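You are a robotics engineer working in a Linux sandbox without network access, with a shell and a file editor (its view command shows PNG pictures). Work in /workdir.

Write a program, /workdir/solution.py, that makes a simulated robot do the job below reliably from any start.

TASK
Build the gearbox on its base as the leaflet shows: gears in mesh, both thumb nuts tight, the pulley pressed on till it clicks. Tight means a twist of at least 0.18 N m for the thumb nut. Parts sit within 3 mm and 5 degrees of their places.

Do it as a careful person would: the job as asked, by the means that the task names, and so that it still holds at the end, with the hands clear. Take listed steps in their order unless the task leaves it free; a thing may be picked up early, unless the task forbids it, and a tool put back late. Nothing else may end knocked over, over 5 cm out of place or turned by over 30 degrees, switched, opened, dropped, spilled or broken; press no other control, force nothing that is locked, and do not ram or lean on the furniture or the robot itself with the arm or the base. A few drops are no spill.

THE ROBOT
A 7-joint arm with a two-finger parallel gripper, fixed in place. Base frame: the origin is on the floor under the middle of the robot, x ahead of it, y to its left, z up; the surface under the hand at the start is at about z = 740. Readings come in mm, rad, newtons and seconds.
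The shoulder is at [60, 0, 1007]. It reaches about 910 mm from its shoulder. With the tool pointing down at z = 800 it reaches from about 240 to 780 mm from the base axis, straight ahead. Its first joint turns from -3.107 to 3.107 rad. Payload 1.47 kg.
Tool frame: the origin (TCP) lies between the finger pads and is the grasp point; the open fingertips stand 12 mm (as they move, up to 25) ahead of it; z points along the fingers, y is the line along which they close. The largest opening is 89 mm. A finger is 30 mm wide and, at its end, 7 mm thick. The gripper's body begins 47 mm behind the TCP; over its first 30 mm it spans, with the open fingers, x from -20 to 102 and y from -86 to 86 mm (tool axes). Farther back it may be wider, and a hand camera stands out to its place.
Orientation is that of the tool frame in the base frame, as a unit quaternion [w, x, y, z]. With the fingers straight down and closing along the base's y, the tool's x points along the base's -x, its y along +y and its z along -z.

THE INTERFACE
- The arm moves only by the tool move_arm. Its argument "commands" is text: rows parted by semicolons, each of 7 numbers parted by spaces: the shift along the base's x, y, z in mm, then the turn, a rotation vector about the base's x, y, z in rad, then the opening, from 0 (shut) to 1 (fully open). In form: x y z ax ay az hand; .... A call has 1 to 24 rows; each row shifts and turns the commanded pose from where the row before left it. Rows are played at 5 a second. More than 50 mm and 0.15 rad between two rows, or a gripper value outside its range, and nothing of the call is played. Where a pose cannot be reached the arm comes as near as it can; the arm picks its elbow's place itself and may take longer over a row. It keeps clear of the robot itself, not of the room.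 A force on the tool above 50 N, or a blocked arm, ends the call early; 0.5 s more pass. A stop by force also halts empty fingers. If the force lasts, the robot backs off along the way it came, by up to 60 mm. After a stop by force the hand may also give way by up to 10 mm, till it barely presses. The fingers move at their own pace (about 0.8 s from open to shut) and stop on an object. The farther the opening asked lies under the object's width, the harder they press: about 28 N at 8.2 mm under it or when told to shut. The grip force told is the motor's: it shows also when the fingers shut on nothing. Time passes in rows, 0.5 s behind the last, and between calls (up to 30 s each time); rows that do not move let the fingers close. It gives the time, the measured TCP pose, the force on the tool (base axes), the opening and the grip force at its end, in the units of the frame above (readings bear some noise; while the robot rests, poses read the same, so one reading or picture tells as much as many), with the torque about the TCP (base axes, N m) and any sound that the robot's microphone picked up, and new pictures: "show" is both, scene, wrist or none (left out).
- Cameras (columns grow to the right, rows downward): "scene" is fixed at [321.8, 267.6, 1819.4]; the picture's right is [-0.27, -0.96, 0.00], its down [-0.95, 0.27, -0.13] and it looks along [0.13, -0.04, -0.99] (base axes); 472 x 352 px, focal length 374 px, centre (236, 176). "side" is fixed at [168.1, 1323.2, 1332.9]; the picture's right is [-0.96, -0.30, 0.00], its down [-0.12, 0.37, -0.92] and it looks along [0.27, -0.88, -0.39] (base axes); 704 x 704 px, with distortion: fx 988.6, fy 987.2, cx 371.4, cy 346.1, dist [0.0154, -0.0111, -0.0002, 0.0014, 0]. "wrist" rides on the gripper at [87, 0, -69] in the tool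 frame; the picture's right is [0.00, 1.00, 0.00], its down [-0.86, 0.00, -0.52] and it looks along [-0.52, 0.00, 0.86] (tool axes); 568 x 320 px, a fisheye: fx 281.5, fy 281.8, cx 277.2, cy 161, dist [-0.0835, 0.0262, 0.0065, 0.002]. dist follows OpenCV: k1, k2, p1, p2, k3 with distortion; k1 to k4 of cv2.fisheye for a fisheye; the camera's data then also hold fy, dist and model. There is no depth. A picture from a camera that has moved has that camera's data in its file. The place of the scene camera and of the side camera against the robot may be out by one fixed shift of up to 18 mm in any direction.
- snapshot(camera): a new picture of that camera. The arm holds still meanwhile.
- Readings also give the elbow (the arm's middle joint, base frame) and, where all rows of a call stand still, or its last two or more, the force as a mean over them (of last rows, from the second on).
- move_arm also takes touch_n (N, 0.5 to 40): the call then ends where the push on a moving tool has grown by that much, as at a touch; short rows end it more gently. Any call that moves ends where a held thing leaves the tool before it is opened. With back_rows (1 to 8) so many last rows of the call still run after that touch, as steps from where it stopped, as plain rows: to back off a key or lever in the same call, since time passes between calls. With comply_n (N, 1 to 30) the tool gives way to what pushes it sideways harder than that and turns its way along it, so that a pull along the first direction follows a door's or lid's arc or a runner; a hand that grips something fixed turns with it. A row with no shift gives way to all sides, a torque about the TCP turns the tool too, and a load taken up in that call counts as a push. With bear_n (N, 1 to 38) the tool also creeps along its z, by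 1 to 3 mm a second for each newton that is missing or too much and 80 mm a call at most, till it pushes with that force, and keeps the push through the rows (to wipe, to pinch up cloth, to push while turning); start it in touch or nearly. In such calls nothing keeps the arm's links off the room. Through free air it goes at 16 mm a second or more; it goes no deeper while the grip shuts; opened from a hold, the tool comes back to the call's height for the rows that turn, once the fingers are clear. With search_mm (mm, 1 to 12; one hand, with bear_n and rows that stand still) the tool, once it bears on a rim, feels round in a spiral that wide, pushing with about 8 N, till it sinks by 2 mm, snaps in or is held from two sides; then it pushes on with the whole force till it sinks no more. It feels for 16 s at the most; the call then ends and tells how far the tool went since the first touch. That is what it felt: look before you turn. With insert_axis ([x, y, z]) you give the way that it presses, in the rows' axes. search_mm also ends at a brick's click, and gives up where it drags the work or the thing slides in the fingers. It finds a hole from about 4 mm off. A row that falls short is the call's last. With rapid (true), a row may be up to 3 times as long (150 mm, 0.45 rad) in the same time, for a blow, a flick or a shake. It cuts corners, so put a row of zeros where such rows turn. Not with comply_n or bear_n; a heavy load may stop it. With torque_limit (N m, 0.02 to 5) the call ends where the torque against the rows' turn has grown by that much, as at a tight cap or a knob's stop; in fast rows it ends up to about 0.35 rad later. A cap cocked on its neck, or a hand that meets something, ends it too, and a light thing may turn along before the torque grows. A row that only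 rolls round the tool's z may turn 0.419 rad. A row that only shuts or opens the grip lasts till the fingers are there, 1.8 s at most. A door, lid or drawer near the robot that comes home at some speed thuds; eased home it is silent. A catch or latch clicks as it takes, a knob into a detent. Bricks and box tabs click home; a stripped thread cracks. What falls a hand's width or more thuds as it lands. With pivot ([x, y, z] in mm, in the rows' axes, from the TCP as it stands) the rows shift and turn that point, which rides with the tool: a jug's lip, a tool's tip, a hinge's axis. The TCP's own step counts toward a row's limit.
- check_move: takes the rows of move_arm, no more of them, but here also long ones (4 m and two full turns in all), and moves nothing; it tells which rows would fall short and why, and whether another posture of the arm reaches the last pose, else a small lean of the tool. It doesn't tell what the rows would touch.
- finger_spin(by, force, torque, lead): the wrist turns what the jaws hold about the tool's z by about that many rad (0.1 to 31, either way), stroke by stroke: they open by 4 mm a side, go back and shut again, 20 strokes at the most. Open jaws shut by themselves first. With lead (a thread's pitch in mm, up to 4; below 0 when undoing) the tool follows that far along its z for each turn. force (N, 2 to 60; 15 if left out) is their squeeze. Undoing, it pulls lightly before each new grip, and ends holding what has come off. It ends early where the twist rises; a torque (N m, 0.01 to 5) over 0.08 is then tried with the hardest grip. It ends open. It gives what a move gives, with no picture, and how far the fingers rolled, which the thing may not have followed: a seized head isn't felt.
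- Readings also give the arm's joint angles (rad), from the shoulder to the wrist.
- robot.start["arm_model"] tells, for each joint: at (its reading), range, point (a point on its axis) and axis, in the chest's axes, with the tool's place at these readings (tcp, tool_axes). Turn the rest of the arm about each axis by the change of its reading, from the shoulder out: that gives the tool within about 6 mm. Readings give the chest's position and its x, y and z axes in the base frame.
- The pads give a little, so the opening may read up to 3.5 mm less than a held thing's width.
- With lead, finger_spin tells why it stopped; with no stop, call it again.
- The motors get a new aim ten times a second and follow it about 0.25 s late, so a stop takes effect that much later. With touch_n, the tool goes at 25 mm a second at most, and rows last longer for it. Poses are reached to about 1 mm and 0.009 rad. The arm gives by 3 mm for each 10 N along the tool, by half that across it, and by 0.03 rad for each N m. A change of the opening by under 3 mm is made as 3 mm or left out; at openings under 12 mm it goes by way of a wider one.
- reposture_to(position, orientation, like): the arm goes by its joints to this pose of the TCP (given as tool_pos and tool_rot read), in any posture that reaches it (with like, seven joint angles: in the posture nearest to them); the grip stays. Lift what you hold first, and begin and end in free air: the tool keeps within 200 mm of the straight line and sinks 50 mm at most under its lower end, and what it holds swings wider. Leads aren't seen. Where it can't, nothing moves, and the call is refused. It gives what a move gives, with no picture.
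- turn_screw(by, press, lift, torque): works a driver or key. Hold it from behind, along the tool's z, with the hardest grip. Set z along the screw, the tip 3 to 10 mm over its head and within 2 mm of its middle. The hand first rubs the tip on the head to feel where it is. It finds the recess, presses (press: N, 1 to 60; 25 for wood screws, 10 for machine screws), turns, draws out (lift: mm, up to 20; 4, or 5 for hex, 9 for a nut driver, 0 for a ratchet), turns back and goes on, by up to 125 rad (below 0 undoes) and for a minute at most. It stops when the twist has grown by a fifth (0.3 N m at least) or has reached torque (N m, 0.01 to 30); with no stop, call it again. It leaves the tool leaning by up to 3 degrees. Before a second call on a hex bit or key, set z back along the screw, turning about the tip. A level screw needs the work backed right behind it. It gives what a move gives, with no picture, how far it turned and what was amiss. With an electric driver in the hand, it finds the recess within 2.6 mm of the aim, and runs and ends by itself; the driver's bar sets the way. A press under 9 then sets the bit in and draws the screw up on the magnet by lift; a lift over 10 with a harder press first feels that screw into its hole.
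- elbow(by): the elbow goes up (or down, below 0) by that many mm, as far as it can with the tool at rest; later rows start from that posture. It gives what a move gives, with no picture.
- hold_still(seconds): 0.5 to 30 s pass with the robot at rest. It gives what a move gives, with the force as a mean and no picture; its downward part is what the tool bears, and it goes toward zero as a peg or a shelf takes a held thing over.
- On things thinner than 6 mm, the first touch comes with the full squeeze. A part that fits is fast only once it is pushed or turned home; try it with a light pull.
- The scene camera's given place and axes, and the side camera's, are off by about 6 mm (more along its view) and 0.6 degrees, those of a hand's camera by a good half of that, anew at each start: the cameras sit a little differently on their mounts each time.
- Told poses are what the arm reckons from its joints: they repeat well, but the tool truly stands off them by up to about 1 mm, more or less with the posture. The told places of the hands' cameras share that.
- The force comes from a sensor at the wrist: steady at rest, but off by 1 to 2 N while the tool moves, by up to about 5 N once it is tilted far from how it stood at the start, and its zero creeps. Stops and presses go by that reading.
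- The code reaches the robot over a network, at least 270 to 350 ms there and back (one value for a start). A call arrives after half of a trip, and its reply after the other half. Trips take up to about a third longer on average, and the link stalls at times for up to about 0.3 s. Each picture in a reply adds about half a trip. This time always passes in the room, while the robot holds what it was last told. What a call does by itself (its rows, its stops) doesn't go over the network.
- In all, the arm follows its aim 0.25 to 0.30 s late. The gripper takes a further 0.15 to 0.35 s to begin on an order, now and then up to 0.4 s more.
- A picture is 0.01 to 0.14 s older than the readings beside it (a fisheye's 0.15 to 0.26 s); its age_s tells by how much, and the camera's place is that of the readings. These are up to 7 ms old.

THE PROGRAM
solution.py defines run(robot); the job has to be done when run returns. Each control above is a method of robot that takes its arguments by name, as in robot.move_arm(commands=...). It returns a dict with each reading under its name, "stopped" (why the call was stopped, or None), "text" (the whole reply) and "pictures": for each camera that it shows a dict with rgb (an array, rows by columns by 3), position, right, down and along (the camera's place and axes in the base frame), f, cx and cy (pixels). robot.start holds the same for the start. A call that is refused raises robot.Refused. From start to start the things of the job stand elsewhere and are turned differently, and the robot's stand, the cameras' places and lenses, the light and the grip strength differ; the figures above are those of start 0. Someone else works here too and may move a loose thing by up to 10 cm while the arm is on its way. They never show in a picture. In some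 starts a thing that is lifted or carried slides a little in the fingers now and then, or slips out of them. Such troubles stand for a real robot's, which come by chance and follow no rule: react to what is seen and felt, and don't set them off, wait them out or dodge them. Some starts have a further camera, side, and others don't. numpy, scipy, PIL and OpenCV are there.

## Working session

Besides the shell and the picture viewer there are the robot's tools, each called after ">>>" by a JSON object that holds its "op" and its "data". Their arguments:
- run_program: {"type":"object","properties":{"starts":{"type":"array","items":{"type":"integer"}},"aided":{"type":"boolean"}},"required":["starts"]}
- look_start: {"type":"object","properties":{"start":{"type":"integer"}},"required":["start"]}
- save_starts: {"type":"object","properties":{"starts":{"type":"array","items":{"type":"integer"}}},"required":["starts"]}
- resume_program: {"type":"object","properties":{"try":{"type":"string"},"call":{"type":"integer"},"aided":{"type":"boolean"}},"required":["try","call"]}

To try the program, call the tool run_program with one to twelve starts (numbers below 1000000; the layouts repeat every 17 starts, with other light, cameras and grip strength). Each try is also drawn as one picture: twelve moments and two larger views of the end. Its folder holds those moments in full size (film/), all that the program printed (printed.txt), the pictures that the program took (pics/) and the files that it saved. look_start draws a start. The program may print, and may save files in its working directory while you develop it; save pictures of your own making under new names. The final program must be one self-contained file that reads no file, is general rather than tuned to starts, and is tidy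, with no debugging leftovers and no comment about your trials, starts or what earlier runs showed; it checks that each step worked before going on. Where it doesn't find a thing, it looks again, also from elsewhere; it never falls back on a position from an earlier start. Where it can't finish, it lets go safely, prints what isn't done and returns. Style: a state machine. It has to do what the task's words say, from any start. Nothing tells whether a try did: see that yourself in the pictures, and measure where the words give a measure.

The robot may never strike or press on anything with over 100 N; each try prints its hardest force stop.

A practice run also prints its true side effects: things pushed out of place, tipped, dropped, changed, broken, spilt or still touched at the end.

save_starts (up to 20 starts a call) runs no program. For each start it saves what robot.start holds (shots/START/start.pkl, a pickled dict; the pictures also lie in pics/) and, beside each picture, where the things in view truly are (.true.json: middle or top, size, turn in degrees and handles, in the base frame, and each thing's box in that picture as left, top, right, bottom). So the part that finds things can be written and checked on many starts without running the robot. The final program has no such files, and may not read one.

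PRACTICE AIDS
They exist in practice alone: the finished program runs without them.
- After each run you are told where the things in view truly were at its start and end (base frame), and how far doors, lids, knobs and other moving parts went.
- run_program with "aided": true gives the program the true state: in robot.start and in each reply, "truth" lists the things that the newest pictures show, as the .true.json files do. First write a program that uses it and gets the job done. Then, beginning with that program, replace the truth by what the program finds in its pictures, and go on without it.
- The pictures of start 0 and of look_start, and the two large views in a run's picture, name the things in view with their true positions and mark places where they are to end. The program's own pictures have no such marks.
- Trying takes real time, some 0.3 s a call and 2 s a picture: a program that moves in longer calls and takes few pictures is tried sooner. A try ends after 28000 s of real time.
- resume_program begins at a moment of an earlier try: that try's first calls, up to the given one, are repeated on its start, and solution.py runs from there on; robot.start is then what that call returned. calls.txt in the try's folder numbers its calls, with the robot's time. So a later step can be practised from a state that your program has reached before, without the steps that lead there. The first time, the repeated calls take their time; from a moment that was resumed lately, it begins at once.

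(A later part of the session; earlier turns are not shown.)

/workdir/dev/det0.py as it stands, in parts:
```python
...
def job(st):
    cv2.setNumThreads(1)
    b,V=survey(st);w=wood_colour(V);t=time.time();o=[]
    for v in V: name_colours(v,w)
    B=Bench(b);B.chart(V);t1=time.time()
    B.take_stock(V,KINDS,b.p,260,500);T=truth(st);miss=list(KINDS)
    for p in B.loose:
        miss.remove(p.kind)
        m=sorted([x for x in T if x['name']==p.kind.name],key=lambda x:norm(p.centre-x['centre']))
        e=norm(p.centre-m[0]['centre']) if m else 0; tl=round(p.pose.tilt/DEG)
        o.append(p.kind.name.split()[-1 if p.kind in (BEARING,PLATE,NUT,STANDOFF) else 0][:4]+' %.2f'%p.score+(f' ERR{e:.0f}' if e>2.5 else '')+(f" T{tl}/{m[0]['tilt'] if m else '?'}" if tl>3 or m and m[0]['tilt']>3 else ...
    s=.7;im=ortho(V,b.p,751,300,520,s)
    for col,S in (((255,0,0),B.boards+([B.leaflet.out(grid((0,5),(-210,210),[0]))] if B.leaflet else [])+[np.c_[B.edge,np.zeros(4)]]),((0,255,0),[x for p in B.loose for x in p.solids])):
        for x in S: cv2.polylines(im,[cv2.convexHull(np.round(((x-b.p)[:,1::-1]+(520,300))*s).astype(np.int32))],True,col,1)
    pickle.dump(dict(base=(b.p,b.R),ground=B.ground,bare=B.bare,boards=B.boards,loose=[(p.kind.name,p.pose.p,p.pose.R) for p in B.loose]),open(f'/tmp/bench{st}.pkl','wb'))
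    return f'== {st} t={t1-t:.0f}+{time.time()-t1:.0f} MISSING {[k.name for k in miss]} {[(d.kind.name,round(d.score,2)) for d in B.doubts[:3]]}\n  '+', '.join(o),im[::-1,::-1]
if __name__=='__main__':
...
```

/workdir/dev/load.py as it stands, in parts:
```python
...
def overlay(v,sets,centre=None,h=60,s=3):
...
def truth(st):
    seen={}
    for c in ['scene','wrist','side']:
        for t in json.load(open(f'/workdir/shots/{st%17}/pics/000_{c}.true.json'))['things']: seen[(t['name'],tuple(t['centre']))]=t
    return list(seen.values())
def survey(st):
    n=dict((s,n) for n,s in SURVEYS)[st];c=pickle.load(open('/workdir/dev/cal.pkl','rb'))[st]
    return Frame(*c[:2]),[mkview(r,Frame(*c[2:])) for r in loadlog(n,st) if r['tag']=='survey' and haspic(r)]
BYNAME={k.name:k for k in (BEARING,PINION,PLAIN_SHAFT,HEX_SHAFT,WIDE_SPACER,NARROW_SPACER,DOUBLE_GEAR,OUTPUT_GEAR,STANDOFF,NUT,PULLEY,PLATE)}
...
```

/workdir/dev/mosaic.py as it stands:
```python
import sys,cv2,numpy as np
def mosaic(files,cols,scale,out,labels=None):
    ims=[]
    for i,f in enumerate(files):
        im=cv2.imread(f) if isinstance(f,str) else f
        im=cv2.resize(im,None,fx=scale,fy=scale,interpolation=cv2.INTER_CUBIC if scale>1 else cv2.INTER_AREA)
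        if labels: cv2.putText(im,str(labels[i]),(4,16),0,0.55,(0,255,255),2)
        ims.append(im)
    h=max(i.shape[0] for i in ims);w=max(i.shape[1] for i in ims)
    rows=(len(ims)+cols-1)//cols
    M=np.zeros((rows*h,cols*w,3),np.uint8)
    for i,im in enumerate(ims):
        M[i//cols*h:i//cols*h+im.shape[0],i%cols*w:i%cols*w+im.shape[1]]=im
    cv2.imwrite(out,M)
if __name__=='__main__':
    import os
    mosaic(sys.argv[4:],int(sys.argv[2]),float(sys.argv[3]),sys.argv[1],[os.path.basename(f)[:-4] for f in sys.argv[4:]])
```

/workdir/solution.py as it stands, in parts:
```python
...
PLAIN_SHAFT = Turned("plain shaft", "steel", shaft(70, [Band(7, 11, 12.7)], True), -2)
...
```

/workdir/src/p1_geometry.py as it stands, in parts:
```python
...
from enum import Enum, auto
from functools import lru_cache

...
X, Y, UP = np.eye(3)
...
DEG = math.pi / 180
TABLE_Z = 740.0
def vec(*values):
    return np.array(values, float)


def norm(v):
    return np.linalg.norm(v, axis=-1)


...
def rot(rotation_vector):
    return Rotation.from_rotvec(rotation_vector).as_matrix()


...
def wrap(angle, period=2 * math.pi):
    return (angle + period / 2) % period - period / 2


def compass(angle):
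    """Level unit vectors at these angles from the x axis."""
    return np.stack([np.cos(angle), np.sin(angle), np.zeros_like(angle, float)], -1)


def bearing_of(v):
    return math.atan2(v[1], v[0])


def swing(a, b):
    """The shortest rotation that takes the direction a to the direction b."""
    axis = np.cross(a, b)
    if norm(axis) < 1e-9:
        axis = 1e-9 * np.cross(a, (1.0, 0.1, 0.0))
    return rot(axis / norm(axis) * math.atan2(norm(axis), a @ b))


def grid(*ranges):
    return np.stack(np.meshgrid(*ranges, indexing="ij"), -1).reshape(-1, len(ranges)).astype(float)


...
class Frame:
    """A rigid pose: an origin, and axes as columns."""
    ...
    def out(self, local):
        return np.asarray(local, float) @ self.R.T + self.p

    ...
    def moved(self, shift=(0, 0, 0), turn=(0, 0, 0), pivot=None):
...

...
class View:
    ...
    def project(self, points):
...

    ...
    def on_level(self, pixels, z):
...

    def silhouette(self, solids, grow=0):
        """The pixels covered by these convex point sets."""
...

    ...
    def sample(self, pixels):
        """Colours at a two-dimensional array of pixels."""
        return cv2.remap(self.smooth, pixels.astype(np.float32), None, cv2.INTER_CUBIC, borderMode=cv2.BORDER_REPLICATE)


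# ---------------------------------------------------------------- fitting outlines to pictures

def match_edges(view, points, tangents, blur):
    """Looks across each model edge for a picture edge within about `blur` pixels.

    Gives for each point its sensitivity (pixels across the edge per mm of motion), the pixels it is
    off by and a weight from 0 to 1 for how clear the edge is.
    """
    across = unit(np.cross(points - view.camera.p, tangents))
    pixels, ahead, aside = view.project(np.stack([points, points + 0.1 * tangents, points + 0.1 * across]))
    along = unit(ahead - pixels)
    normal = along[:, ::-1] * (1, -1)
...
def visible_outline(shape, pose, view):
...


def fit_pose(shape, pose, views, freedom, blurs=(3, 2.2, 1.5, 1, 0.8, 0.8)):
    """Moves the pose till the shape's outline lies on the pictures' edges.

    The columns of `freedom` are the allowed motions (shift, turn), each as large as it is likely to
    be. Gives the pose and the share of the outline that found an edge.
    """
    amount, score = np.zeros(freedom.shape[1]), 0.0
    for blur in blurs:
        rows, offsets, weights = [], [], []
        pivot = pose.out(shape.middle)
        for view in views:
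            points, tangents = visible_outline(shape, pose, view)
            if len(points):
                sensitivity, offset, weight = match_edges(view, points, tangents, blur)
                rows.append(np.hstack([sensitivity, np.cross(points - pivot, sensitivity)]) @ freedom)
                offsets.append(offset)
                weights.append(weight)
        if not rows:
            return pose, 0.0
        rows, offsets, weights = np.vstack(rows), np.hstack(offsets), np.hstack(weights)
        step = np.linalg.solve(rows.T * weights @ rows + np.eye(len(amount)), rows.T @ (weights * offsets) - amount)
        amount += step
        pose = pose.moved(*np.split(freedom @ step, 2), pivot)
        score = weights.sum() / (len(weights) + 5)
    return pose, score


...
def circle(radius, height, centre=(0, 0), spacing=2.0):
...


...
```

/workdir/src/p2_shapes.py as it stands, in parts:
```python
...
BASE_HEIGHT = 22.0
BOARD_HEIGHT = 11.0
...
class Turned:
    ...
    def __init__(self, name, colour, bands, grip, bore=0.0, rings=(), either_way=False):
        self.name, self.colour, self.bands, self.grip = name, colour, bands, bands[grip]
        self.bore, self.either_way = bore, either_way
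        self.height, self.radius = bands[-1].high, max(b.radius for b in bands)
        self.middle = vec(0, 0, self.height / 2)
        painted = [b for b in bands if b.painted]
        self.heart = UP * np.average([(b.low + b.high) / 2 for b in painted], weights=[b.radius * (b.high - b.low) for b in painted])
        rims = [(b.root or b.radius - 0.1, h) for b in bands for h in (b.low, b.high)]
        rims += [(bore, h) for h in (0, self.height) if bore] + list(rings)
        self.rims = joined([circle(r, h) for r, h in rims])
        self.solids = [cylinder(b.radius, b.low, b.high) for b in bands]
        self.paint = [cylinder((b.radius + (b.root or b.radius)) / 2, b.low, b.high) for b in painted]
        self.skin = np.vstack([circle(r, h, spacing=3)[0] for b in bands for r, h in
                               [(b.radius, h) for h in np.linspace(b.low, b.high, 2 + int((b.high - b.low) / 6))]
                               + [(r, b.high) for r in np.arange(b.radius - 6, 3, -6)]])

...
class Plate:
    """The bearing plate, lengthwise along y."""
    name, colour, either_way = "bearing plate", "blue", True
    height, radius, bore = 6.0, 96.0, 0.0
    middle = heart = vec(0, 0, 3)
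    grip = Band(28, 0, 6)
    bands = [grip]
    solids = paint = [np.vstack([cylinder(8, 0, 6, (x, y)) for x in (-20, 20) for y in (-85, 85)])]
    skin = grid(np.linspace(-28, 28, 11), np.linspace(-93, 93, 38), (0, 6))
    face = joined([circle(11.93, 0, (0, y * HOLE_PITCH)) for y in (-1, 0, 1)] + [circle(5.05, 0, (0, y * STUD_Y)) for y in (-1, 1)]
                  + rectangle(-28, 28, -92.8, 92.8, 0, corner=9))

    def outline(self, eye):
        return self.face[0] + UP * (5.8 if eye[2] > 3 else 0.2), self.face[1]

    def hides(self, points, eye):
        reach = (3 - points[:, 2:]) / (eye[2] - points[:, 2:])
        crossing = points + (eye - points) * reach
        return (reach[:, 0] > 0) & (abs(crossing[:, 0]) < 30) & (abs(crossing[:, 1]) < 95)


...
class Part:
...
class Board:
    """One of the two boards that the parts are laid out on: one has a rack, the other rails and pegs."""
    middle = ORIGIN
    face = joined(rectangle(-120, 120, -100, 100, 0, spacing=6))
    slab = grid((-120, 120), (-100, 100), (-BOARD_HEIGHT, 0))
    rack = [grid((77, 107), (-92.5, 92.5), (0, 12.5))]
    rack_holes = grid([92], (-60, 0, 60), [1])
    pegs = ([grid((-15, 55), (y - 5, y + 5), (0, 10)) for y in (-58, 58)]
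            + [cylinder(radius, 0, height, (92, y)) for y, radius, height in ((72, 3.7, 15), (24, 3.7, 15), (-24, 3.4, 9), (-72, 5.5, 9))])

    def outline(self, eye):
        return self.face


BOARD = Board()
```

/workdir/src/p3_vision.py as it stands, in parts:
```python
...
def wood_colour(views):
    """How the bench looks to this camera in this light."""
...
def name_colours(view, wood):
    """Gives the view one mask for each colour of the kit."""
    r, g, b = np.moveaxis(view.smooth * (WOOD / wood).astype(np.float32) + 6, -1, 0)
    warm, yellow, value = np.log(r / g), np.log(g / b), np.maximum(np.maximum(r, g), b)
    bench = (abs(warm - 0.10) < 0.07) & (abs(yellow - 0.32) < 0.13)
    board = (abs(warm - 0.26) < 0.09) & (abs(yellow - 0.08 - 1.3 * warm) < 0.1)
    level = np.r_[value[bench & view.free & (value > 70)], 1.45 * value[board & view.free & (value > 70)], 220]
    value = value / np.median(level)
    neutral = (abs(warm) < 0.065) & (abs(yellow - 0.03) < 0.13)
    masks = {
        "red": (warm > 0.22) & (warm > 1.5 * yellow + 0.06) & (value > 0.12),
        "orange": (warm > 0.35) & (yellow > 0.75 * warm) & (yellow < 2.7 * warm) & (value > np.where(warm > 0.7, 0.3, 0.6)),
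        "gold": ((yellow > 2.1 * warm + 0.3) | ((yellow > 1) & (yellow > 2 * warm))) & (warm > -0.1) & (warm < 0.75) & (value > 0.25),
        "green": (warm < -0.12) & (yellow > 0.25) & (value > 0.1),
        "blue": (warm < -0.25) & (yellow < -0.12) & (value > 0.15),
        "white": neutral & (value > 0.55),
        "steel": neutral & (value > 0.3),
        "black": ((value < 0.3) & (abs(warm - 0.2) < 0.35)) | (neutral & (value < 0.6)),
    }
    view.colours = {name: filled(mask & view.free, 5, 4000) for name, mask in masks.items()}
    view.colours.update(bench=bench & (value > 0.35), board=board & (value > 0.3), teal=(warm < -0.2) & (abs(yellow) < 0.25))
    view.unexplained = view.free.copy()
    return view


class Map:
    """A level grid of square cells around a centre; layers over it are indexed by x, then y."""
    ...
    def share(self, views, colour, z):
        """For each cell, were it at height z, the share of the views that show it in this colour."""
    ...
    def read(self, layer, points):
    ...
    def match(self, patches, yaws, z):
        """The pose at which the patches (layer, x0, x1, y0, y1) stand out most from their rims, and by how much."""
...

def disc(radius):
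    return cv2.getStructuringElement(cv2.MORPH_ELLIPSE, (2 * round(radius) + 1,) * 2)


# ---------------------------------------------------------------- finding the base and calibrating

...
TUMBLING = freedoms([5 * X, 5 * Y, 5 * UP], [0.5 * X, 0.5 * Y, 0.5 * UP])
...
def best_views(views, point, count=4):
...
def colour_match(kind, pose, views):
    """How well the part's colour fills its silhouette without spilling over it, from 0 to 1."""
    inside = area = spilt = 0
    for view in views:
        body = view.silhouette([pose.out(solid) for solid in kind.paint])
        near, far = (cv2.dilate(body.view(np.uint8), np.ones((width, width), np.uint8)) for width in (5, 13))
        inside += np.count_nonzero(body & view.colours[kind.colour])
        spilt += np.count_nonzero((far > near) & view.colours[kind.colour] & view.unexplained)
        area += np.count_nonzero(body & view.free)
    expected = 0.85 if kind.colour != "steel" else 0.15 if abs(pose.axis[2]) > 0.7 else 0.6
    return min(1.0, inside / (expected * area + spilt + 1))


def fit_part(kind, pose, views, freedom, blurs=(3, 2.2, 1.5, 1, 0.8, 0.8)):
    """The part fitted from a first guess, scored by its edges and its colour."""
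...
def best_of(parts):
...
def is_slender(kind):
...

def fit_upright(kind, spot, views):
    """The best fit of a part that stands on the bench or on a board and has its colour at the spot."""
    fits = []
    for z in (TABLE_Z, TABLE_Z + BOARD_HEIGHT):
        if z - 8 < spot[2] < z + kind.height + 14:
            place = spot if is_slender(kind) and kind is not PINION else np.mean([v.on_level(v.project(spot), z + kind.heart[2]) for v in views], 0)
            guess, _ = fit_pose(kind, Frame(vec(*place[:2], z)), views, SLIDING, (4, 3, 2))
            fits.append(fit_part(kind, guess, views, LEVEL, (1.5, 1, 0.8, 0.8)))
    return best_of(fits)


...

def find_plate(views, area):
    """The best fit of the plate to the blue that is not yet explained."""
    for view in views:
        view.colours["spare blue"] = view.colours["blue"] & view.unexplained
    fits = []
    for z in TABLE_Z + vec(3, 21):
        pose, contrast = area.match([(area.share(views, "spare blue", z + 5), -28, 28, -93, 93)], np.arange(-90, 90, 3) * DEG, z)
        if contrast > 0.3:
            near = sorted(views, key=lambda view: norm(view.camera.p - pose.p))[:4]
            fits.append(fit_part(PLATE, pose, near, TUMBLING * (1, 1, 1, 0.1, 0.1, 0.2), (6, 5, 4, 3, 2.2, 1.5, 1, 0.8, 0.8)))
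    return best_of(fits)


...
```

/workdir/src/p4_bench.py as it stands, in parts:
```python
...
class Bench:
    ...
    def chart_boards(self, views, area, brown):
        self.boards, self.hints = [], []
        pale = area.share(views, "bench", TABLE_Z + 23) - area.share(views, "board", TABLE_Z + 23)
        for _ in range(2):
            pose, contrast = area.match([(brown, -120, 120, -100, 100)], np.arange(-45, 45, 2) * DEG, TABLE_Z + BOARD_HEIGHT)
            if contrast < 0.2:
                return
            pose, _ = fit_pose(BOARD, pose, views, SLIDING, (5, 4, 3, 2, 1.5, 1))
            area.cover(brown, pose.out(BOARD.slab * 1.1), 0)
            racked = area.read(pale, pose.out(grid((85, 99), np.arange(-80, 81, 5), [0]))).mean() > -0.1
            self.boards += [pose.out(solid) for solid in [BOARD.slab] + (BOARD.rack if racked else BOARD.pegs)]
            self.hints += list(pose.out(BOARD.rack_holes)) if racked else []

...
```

View /workdir/view/a.png

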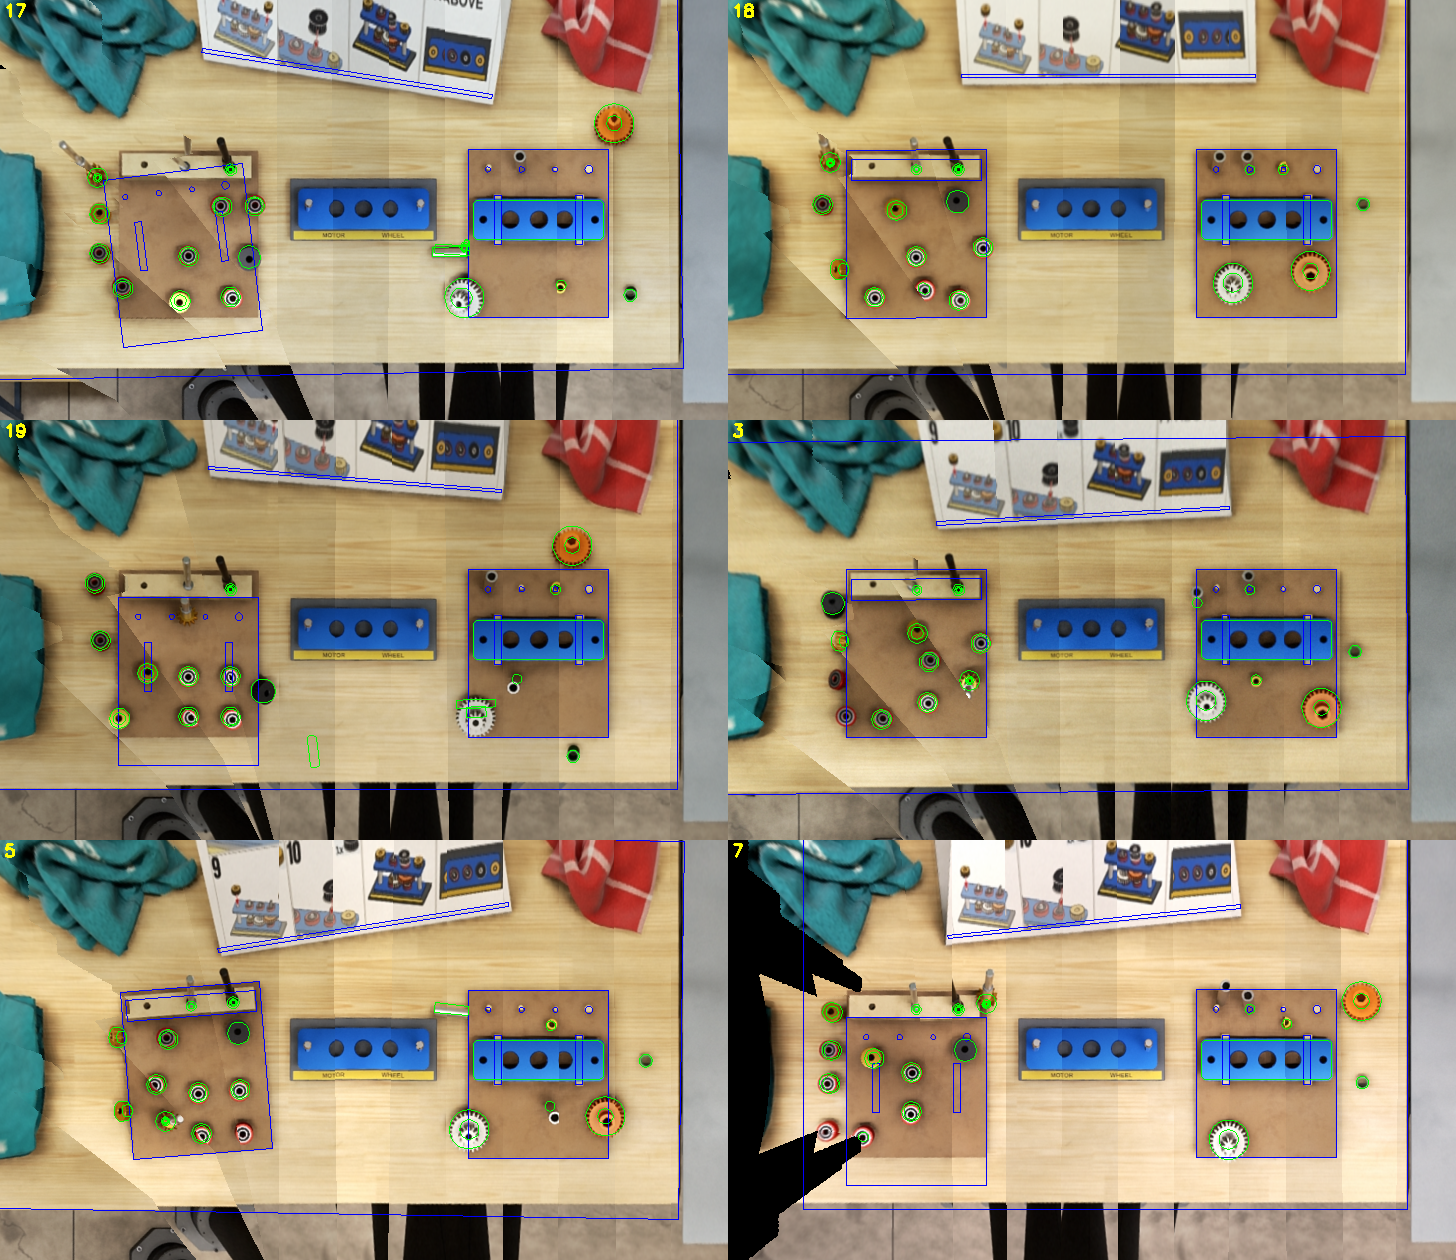

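```bash
cd /workdir/dev && cat > t1.py <<'EOF'
from load import *
ims=[];labs=[]
for st in (18,3,5,19,8,9):
    b,V=survey(st);w=wood_colour(V)
    for v in V: name_colours(v,w)
    B=pickle.load(open(f'/tmp/bench{st}.pkl','rb'))
    L=[Part(BYNAME[n],Frame(p,R)) for n,p,R in B['loose']]
    for t in truth(st):
        if t['name'] not in BYNAME: continue
        k=BYNAME[t['name']];c=vec(*t['centre'])
        if any(p.kind is k and norm(p.centre-c)<3 for p in L) or k is PLAIN_SHAFT: continue
        vs=best_views(V,c)
        f=fit_part(k,Frame(c-k.middle),vs,TUMBLING)
        print(st,k.name,t['tilt'],round(f.score,2),f.centre-c,round(colour_match(k,f.pose,vs),2))
        for v in vs[:3]:
            ims.append(overlay(v,[],c,35,2));labs.append(f'{st}')
            im=v.image;v.image=np.where(v.colours[k.colour][...,None],im,im*.25)
            ims.append(overlay(v,[visible_outline(k,f.pose,v)[0]],c,35,2));labs.append('');v.image=im
mosaic(ims,12,1,'/workdir/view/a.png',labs)
EOF
python3 t1.py
```

```text
18 flange bearing 0 0.52 [-0.42 -0.22  0.61] 0.72
18 flange bearing 0 0.62 [ 0.36  0.23 -1.63] 1.0
18 long standoff 0 0.45 [-0.17  0.37 -0.44] 0.69
3 flange bearing 0 0.53 [ 0.99  0.2  -0.9 ] 0.75
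3 flange bearing 36 0.26 [ 0.57  0.93 -1.89] 0.55
5 flange bearing 0 0.7 [-0.46  0.27  0.76] 0.93
5 pinion shaft 0 0.4 [ 0.42 -0.42  3.55] 0.49
5 long standoff 90 0.07 [-0.9  -0.23  1.15] 1.0
19 pinion shaft 0 0.31 [0.76 0.17 0.31] 0.61
19 double gear 0 0.72 [-0.19  0.25 -1.59] 1.0
19 long standoff 0 0.67 [-0.09 -0.04 -0.99] 1.0
8 flange bearing 0 0.6 [-0.    0.06  0.78] 1.0
8 flange bearing 54 0.35 [-0.21 -0.12 -2.41] 0.69
8 flange bearing 0 0.48 [1.18 0.   0.26] 0.92
8 pinion shaft 0 0.32 [0.68 0.12 0.45] 0.65
9 pinion shaft 0 0.3 [-0.13 -0.32  0.58] 0.53
```

View /workdir/view/a.png

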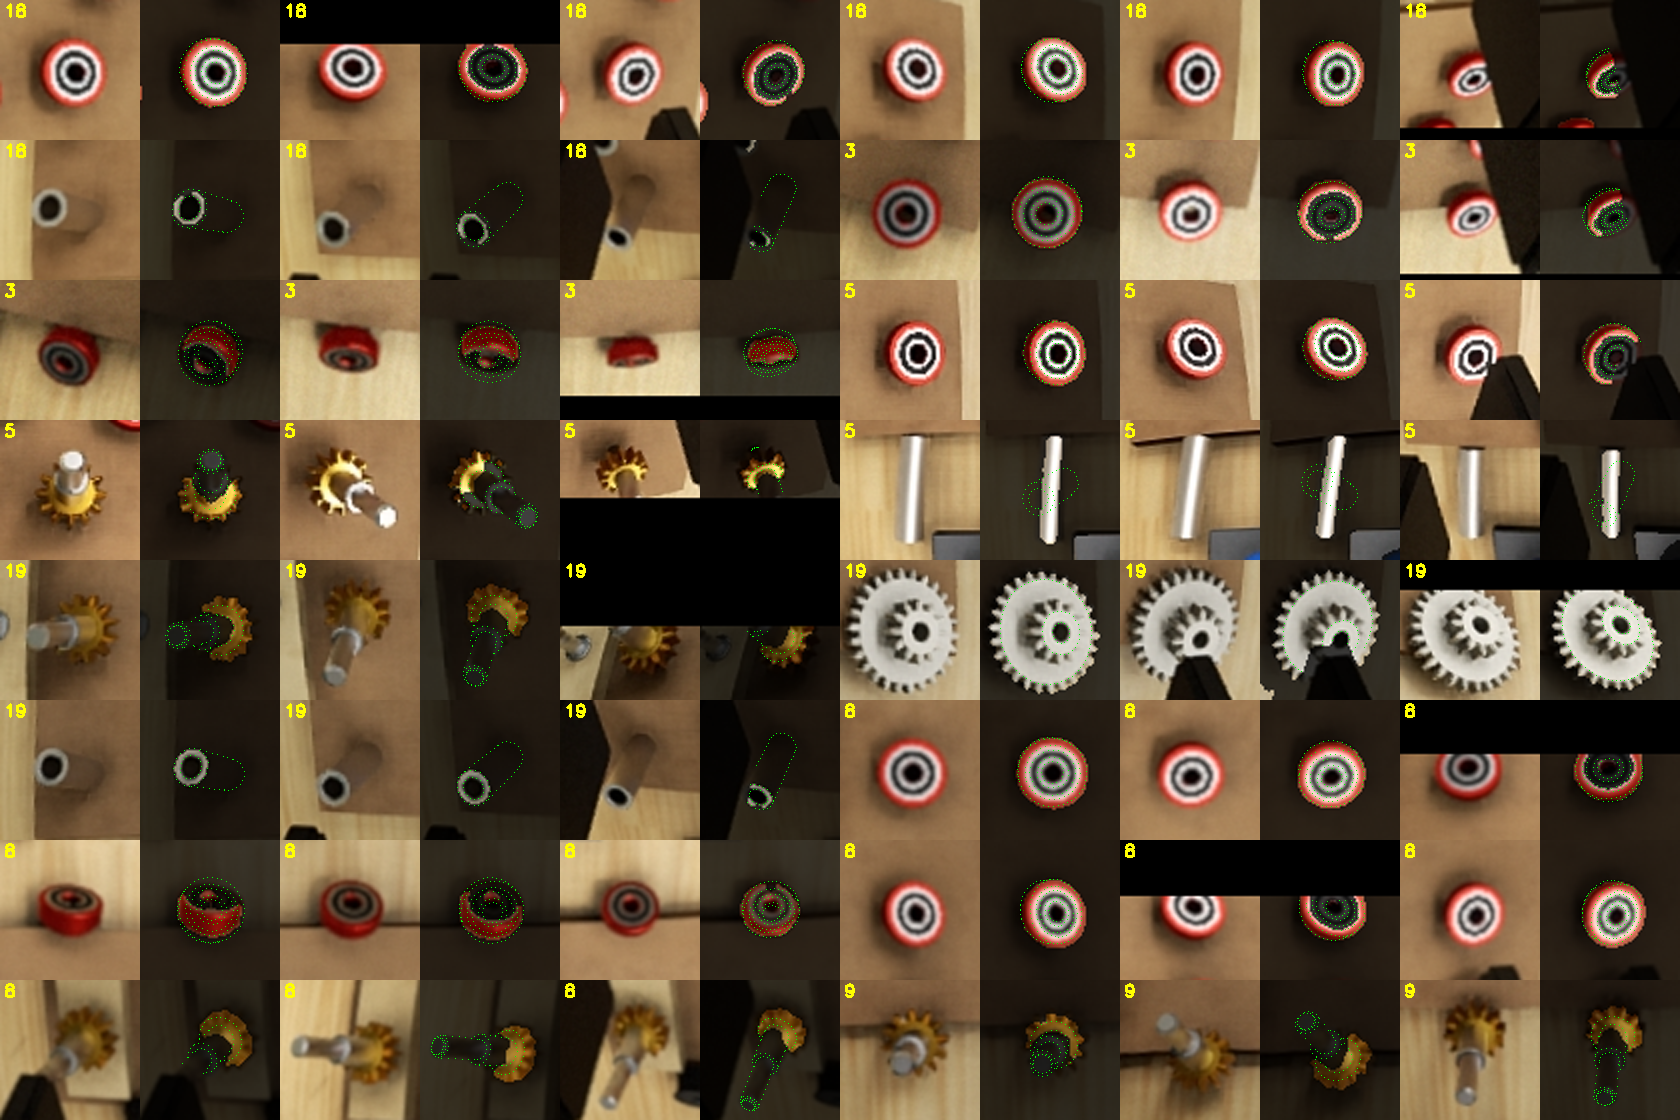

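```bash
cd /workdir/dev && cat > t1.py <<'EOF'
from load import *
ims=[];labs=[]
for st in (17,19,5,7,8,9,33,12):
    b,V=survey(st);w=wood_colour(V)
    for v in V: name_colours(v,w)
    area=Map(b.p,300,520,4.)
    br=area.share(V,'board',751);be=area.share(V,'bench',751)
    ims.append((np.dstack([0*br,be,br])*255).astype(np.uint8)[::-1,::-1]);labs.append(st)
mosaic(ims,2,2,'/workdir/view/a.png',labs)
EOF
python3 t1.py
```

```text
(no output)
```

View /workdir/view/a.png

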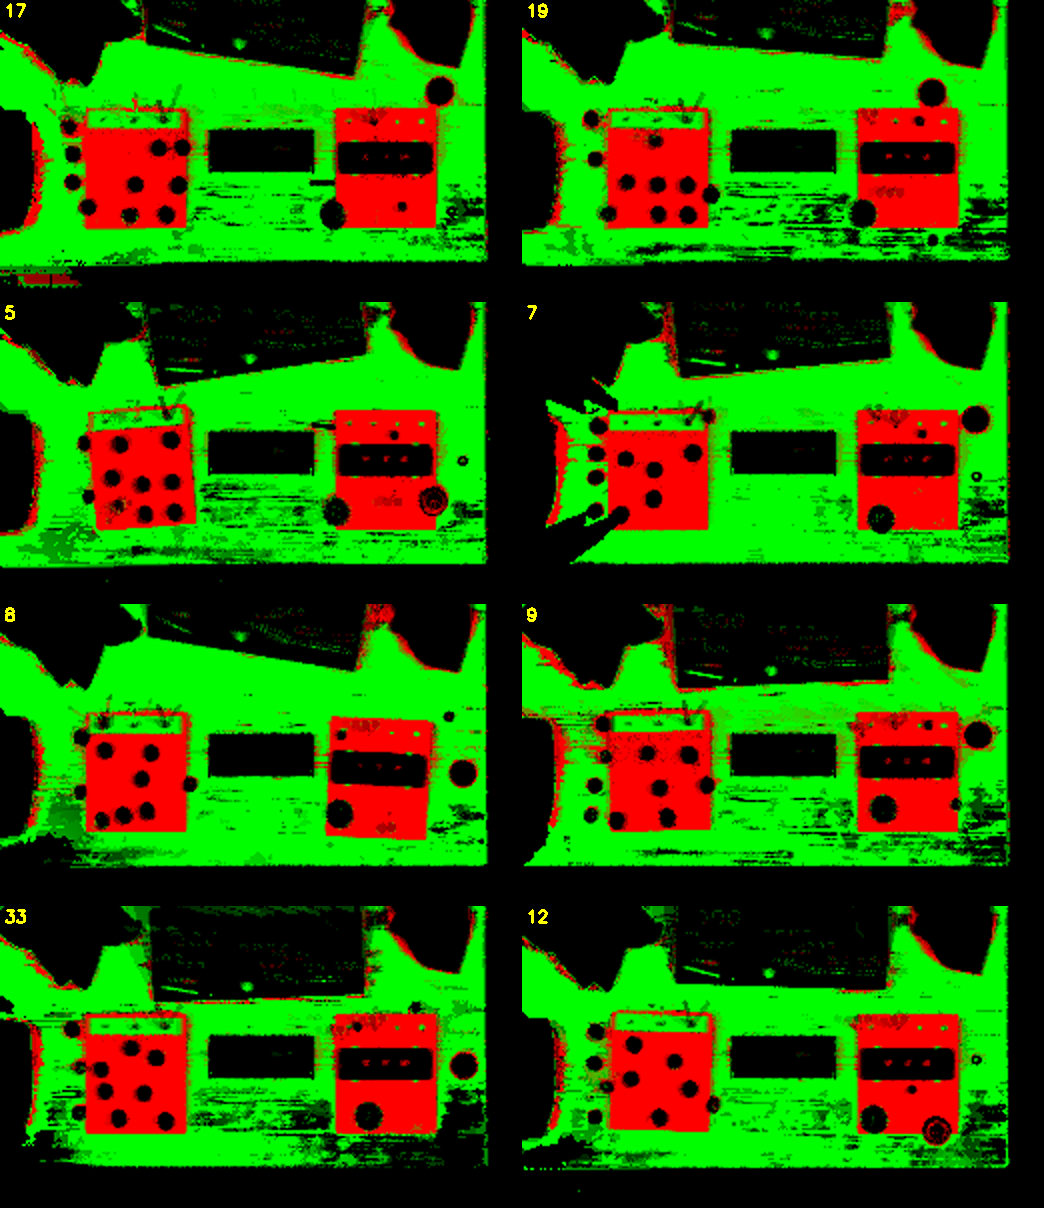

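```bash
cd /workdir && python3 - <<'EOF'
import re
def sub(f,a,b,cnt=1):
    s=open(f).read(); assert a in s,(f,a); open(f,'w').write(s.replace(a,b,cnt))
f='src/p1_geometry.py'
sub(f,"from functools import lru_cache","from functools import cached_property, lru_cache")
sub(f,'''borderMode=cv2.BORDER_REPLICATE)
''','''borderMode=cv2.BORDER_REPLICATE)

    @cached_property
    def edges(self):
        """For each of twelve directions, how near (0 to 255) each pixel is to an edge that runs that way."""
        dx, dy = (cv2.Sobel(self.smooth, -1, *order) / 4 for order in ((1, 0), (0, 1)))
        xx, yy, xy = np.sum(dx * dx, -1), np.sum(dy * dy, -1), np.sum(dx * dy, -1)
        power, normal = np.hypot(xx - yy, 2 * xy), np.arctan2(2 * xy, xx - yy) / 2
        rows, columns = np.indices(self.size, np.float32)
        beside = [cv2.remap(power, columns + side * np.cos(normal), rows + side * np.sin(normal), cv2.INTER_LINEAR) for side in (-1, 1)]
        clear = (power >= np.maximum(*beside)) * power / (power + (4 + 0.04 * norm(self.smooth)) ** 2)
        layers = [clear * np.exp(-(wrap(normal - (k + 6) * 15 * DEG, math.pi) / (20 * DEG)) ** 2) for k in range(12)]
        return np.array([255 * cv2.GaussianBlur(cv2.dilate(layer, disc(1)), (0, 0), 0.8) * self.free for layer in layers], np.uint8)
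''')
sub(f,'''def grid(*ranges):''','''def disc(radius):
    return cv2.getStructuringElement(cv2.MORPH_ELLIPSE, (2 * round(radius) + 1,) * 2)


def grid(*ranges):''')
sub(f,'''def fit_pose(''','''def sweep(shape, pose, views, shifts):
    """Tries all these small shifts; gives the share of the outline on edges at the best one, and the pose there."""
    votes, count = np.zeros(len(shifts)), 5
    for view in views:
        points, tangents = visible_outline(shape, pose, view)
        pixels, ahead, *nudged = view.project(np.stack([points, points + 0.1 * tangents, points + X, points + Y]))
        direction = np.round(np.arctan2(*(ahead - pixels).T[::-1]) / (15 * DEG)).astype(int) % 12
        column, row = (np.clip(np.c_[(nudged - pixels)[..., i].T, pixels[:, i] + 0.5] @ np.c_[shifts[:, :2], np.ones(len(shifts))].T,
                               0, view.size[1 - i] - 1).astype(np.int32) for i in (0, 1))
        votes += view.edges[direction[:, None], row, column].sum(0)
        count += len(points)
    return votes.max() / 255 / count, pose.moved(shifts[votes.argmax()])


def fit_pose(''')
f='src/p2_shapes.py'
sub(f,'''        self.skin = np.vstack([circle(r, h, spacing=3)''','''        self.unpainted = [solid for solid, b in zip(self.solids, bands) if not b.painted] + [circle(*ring)[0] for ring in rings]
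        self.skin = np.vstack([circle(r, h, spacing=3)''')
sub(f,"    bands = [grip]\n","    bands, unpainted = [grip], []\n")
sub(f,'''    rack_holes = grid([92], (-60, 0, 60), [1])
''','''    rack_holes, standoff_pegs = grid([92], (-60, 0, 60), [1]), grid([92], (72, 24), [0])
''')
f='src/p3_vision.py'
sub(f,'''def disc(radius):
    return cv2.getStructuringElement(cv2.MORPH_ELLIPSE, (2 * round(radius) + 1,) * 2)


''','')
sub(f,"bench = (abs(warm - 0.10) < 0.07) & (abs(yellow - 0.32) < 0.13)","bench = (abs(warm - 0.3 * yellow) < 0.07) & (abs(yellow - 0.28) < 0.17)")
sub(f,'''        inside += np.count_nonzero(body & view.colours''','''        body &= ~view.silhouette([pose.out(solid) for solid in kind.unpainted])
        inside += np.count_nonzero(body & view.colours''')
s=open(f).read()
a=s.index("def fit_upright");b=s.index("def find_plate")
s=s[:a]+'''def fit_resting(kind, spot, views, axes, tries):
    """The best fit of a part that rests with one of these axes on a level surface and has its colour at the spot."""
    guesses = []
    for axis, level in itertools.product(axes, TABLE_Z + vec(0, BOARD_HEIGHT, BASE_HEIGHT)):
        R = swing(UP, axis)
        heights = (kind.skin - kind.heart) @ R[2]
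        if level - 10 < spot[2] < level + np.ptp(heights) + 14:
            z = level - heights.min()
            evenly_coloured = is_slender(kind) and not kind.unpainted
            place = spot if evenly_coloured and axis[2] > 0.7 else np.mean([v.on_level(v.project(spot), z) for v in views], 0)
            along = 30 if evenly_coloured and axis[2] < 0.7 else 12
            shifts = grid(np.arange(-along, along + 1, 1.5), np.arange(-12, 13, 1.5), [0]) @ rot(-UP * bearing_of(axis))
            guesses.append(sweep(kind, Frame(vec(*place[:2], z) - R @ kind.heart, R), views, shifts))
    return best_of(fit_part(kind, pose, views, TUMBLING, (2.2, 1.5, 1.5, 1, 0.8, 0.8))
                   for _, pose in sorted(guesses, key=lambda guess: -guess[0])[:tries])


def fit_upright(kind, spot, views):
    return fit_resting(kind, spot, views, [UP], 2)


def fit_any_way(kind, spot, views):
    tilts, turns = ((80, 90, 100), 36) if is_slender(kind) else ((20, 40, 60, 90, 120, 150), 12)
    axes = [-UP] + [math.sin(t * DEG) * compass(a) + math.cos(t * DEG) * UP for t in tilts for a in np.arange(turns) * 2 * math.pi / turns]
    return best_of([fit_upright(kind, spot, views),
                    fit_resting(kind, spot, views, [axis for axis in axes if axis[2] > -0.01 or not kind.either_way], 10)])


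'''+s[b:]
open(f,'w').write(s)
f='src/p4_bench.py'
sub(f,'''        for _ in range(2):
            pose, contrast = area.match([(brown''','''        brown = cv2.morphologyEx((brown > 0.4).astype(np.float32), cv2.MORPH_CLOSE, disc(5))
        for _ in range(2):
            pose, contrast = area.match([(brown''')
sub(f,"list(pose.out(BOARD.rack_holes)) if racked else []","list(pose.out(BOARD.rack_holes if racked else BOARD.standoff_pegs))")
EOF
cd dev; sed -i 's/round(d.score,2)/round(float(d.score),2)/' det0.py; export OMP_NUM_THREADS=1 OPENBLAS_NUM_THREADS=1 && time python3 det0.py
```

```text
== 17 t=2+12 MISSING [] []
  plat 0.91, outp 0.68, bear 0.87, bear 0.86, bear 0.84, bear 0.80, bear 0.79 T7/0, bear 0.76 T11/0, wide 0.65, narr 0.86, nut 0.74, nut 0.63 T8/?, pini 0.52, pull 0.84, hex 0.60, stan 0.74, plai 0.63, doub 0.67 T20/21, stan 0.54 ERR4 T86/90
== 18 t=2+12 MISSING [] []
  plat 0.86, outp 0.69, bear 0.72 T5/0, bear 0.69 T10/0, bear 0.64, bear 0.63 ERR10 T10/0, bear 0.63 T13/0, bear 0.60 T8/0, wide 0.66, narr 0.76, nut 0.64, doub 0.67, pull 0.81, hex 0.56, stan 0.66, plai 0.53, stan 0.46, nut 0.54 T52/?, pini 0.44
== 19 t=1+10 MISSING [] []
  plat 0.91, outp 0.67, bear 0.79, bear 0.78 T4/0, bear 0.76, bear 0.74 T7/0, bear 0.64, bear 0.60 T6/0, wide 0.69, narr 0.79 T4/0, nut 0.76, nut 0.65 T4/?, doub 0.72 ERR3, hex 0.61, stan 0.77, stan 0.67, plai 0.62, pull 0.49 T11/?, pini 0.37
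== 3 t=2+11 MISSING ['flange bearing'] [('flange bearing', 0.36), ('flange bearing', 0.36), ('flange bearing', 0.31)]
  plat 0.85, outp 0.71, bear 0.69 T8/0, bear 0.68, bear 0.66 T10/0, bear 0.58 T6/0, bear 0.58 T10/0, wide 0.56, narr 0.76 T5/0, nut 0.61 T5/?, pini 0.51, doub 0.65, pull 0.64, hex 0.51, stan 0.63, stan 0.61, plai 0.55, nut 0.40 T60/?
== 5 t=1+18 MISSING [] []
  plat 0.91, outp 0.72, bear 0.80, bear 0.77 T6/0, bear 0.75 T10/0, bear 0.73 T5/0, bear 0.70 T5/0, bear 0.70 T7/0, wide 0.64, narr 0.82 T4/0, doub 0.73, pull 0.78, hex 0.57, stan 0.85, plai 0.58, nut 0.59 T50/?, nut 0.52 T53/?, pini 0.44 ERR3, stan 0.41 ERR5 T88/90
== 7 t=2+12 MISSING [] []
  plat 0.90, outp 0.62, bear 0.79, bear 0.72 T6/0, bear 0.70 T6/0, bear 0.70 T5/0, bear 0.67 ERR11 T11/0, wide 0.64, narr 0.84, nut 0.65, nut 0.63 T11/?, pini 0.51, doub 0.64, pull 0.72, hex 0.51, stan 0.70, stan 0.59, plai 0.48, bear 0.71 ERR6 T14/0
== 8 t=2+17 MISSING ['flange bearing'] [('flange bearing', 0.34), ('flange bearing', 0.34), ('flange bearing', 0.22)]
  plat 0.84, outp 0.51, bear 0.72 T5/0, bear 0.69 T8/0, bear 0.59 T10/0, bear 0.56 ERR7 T12/0, bear 0.50 T12/0, wide 0.61 ERR3, narr 0.72 T5/0, nut 0.71 T11/?, doub 0.68, hex 0.53, stan 0.76, stan 0.65, plai 0.49, nut 0.54 T48/?, pini 0.36, pull 0.60 T31/?
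== 9 t=2+12 MISSING [] []
  plat 0.86, outp 0.56, bear 0.75, bear 0.71 T5/0, bear 0.71 T4/0, bear 0.63 T8/0, bear 0.62 ERR10 T10/0, bear 0.50 T8/16, wide 0.65, narr 0.72, nut 0.69, nut 0.55 T4/?, doub 0.67, pull 0.82, hex 0.56, stan 0.67, plai 0.61, pini 0.37, stan 0.34 ERR401 T88/0
== 10 t=1+17 MISSING ['flange bearing'] [('flange bearing', 0.32), ('flange bearing', 0.32), ('flange bearing', 0.27)]
  plat 0.83, outp 0.68, bear 0.75, bear 0.62 T6/0, bear 0.60 ERR3 T6/0, bear 0.60 T9/0, narr 0.75, nut 0.71, doub 0.65, pull 0.73, hex 0.52, stan 0.81, stan 0.64, plai 0.52, bear 0.61 T61/59, wide 0.68 T89/90, nut 0.59 T20/?, pini 0.45
== 11 t=1+9 MISSING [] []
  plat 0.91, outp 0.63 T12/13, bear 0.78, bear 0.71, bear 0.71, bear 0.67 T8/0, bear 0.63, bear 0.57, wide 0.74, narr 0.81, nut 0.69, doub 0.75, pull 0.81, hex 0.56, stan 0.73, stan 0.62, plai 0.61, nut 0.46 T17/?, pini 0.41 T93/85
== 12 t=1+19 MISSING ['flange bearing', 'long standoff'] [('flange bearing', 0.34), ('flange bearing', 0.34), ('long standoff', 0.32)]
  plat 0.85, bear 0.81, bear 0.70 T4/0, bear 0.66, bear 0.63 T7/0, bear 0.59 ERR5, wide 0.65, narr 0.78 T7/0, nut 0.71, nut 0.67, doub 0.66, pull 0.76, hex 0.55, stan 0.66, plai 0.59, outp 0.46, pini 0.42
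== 33 t=2+13 MISSING ['long standoff'] [('long standoff', 0.18), ('long standoff', 0.18), ('long standoff', 0.14)]
  plat 0.89, outp 0.65, bear 0.88, bear 0.82, bear 0.79, bear 0.74 T4/0, bear 0.73 T7/0, bear 0.71, wide 0.50 T13/90, narr 0.78, nut 0.70, nut 0.51, doub 0.64, pull 0.81, hex 0.59, stan 0.68, plai 0.61, pini 0.41
real	1m31.482s
user	2m59.344s
sys	0m1.253s
```

```bash
cd /workdir/dev && cat > t1.py <<'EOF'
from load import *
ims=[];labs=[]
for st in (18,3,7,8,9,10,12,33):
    b,V=survey(st);w=wood_colour(V)
    for v in V: name_colours(v,w)
    B=pickle.load(open(f'/tmp/bench{st}.pkl','rb'))
    L=[Part(BYNAME[n],Frame(p,R)) for n,p,R in B['loose']]
    for t in truth(st):
        if t['name'] not in BYNAME: continue
        k=BYNAME[t['name']];c=vec(*t['centre'])
        if any(p.kind is k and norm(p.centre-c)<4.5 for p in L): continue
        vs=best_views(V,c)
        f=fit_any_way(k,c,vs)
        near=[p for p in L if p.kind is k and norm(p.centre-c)<25]
        print(st,k.name,t['tilt'],round(f.score,2),f.centre-c,round(f.pose.tilt/DEG),round(colour_match(k,f.pose,vs),2),[p.centre-c for p in near])
        for v in (vs*2)[:3]:
            ims.append(overlay(v,[visible_outline(k,f.pose,v)[0]]+[visible_outline(k,p.pose,v)[0] for p in near],c,30,4));labs.append(st)
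mosaic(ims,6,1,'/workdir/view/a.png',labs)
EOF
python3 t1.py
```

```text
18 flange bearing 0 0.65 [-0.24 -0.13  0.92] 7 0.99 [array([-3.72,  0.18, -9.3 ])]
3 flange bearing 36 0.49 [ 0.11  0.57 -0.63] 35 0.8 []
7 flange bearing 0 0.75 [-0.67 -0.79  0.45] 12 0.97 [array([-0.03, -3.55,  4.75])]
7 flange bearing 0 0.32 [ -7.65   3.01 -11.57] 17 0.94 [array([-5.81,  2.34, -9.35])]
8 flange bearing 54 0.58 [0.34 0.41 0.73] 60 0.88 []
8 flange bearing 0 0.54 [-0.57 -0.63  2.61] 15 1.0 [array([-1.91,  1.08, -7.07])]
9 flange bearing 0 0.64 [1.63 0.5  0.87] 19 1.0 [array([-3.74, -0.88, -9.32])]
9 long standoff 0 0.66 [-0.24  0.13 -0.51] 1 1.0 []
10 flange bearing 38 0.57 [-0.45  0.86  0.24] 39 0.84 []
12 flange bearing 0 0.7 [ 0.45 -0.73  0.38] 3 0.89 [array([ 0.46, -0.07,  5.02])]
12 flange bearing 59 0.62 [ 0.65 -1.05 -0.85] 60 0.87 []
12 long standoff 0 0.59 [ 0.62 -0.71 -1.83] 0 1.0 []
33 long standoff 0 0.66 [-0.29 -0.01  0.17] 1 1.0 []
```

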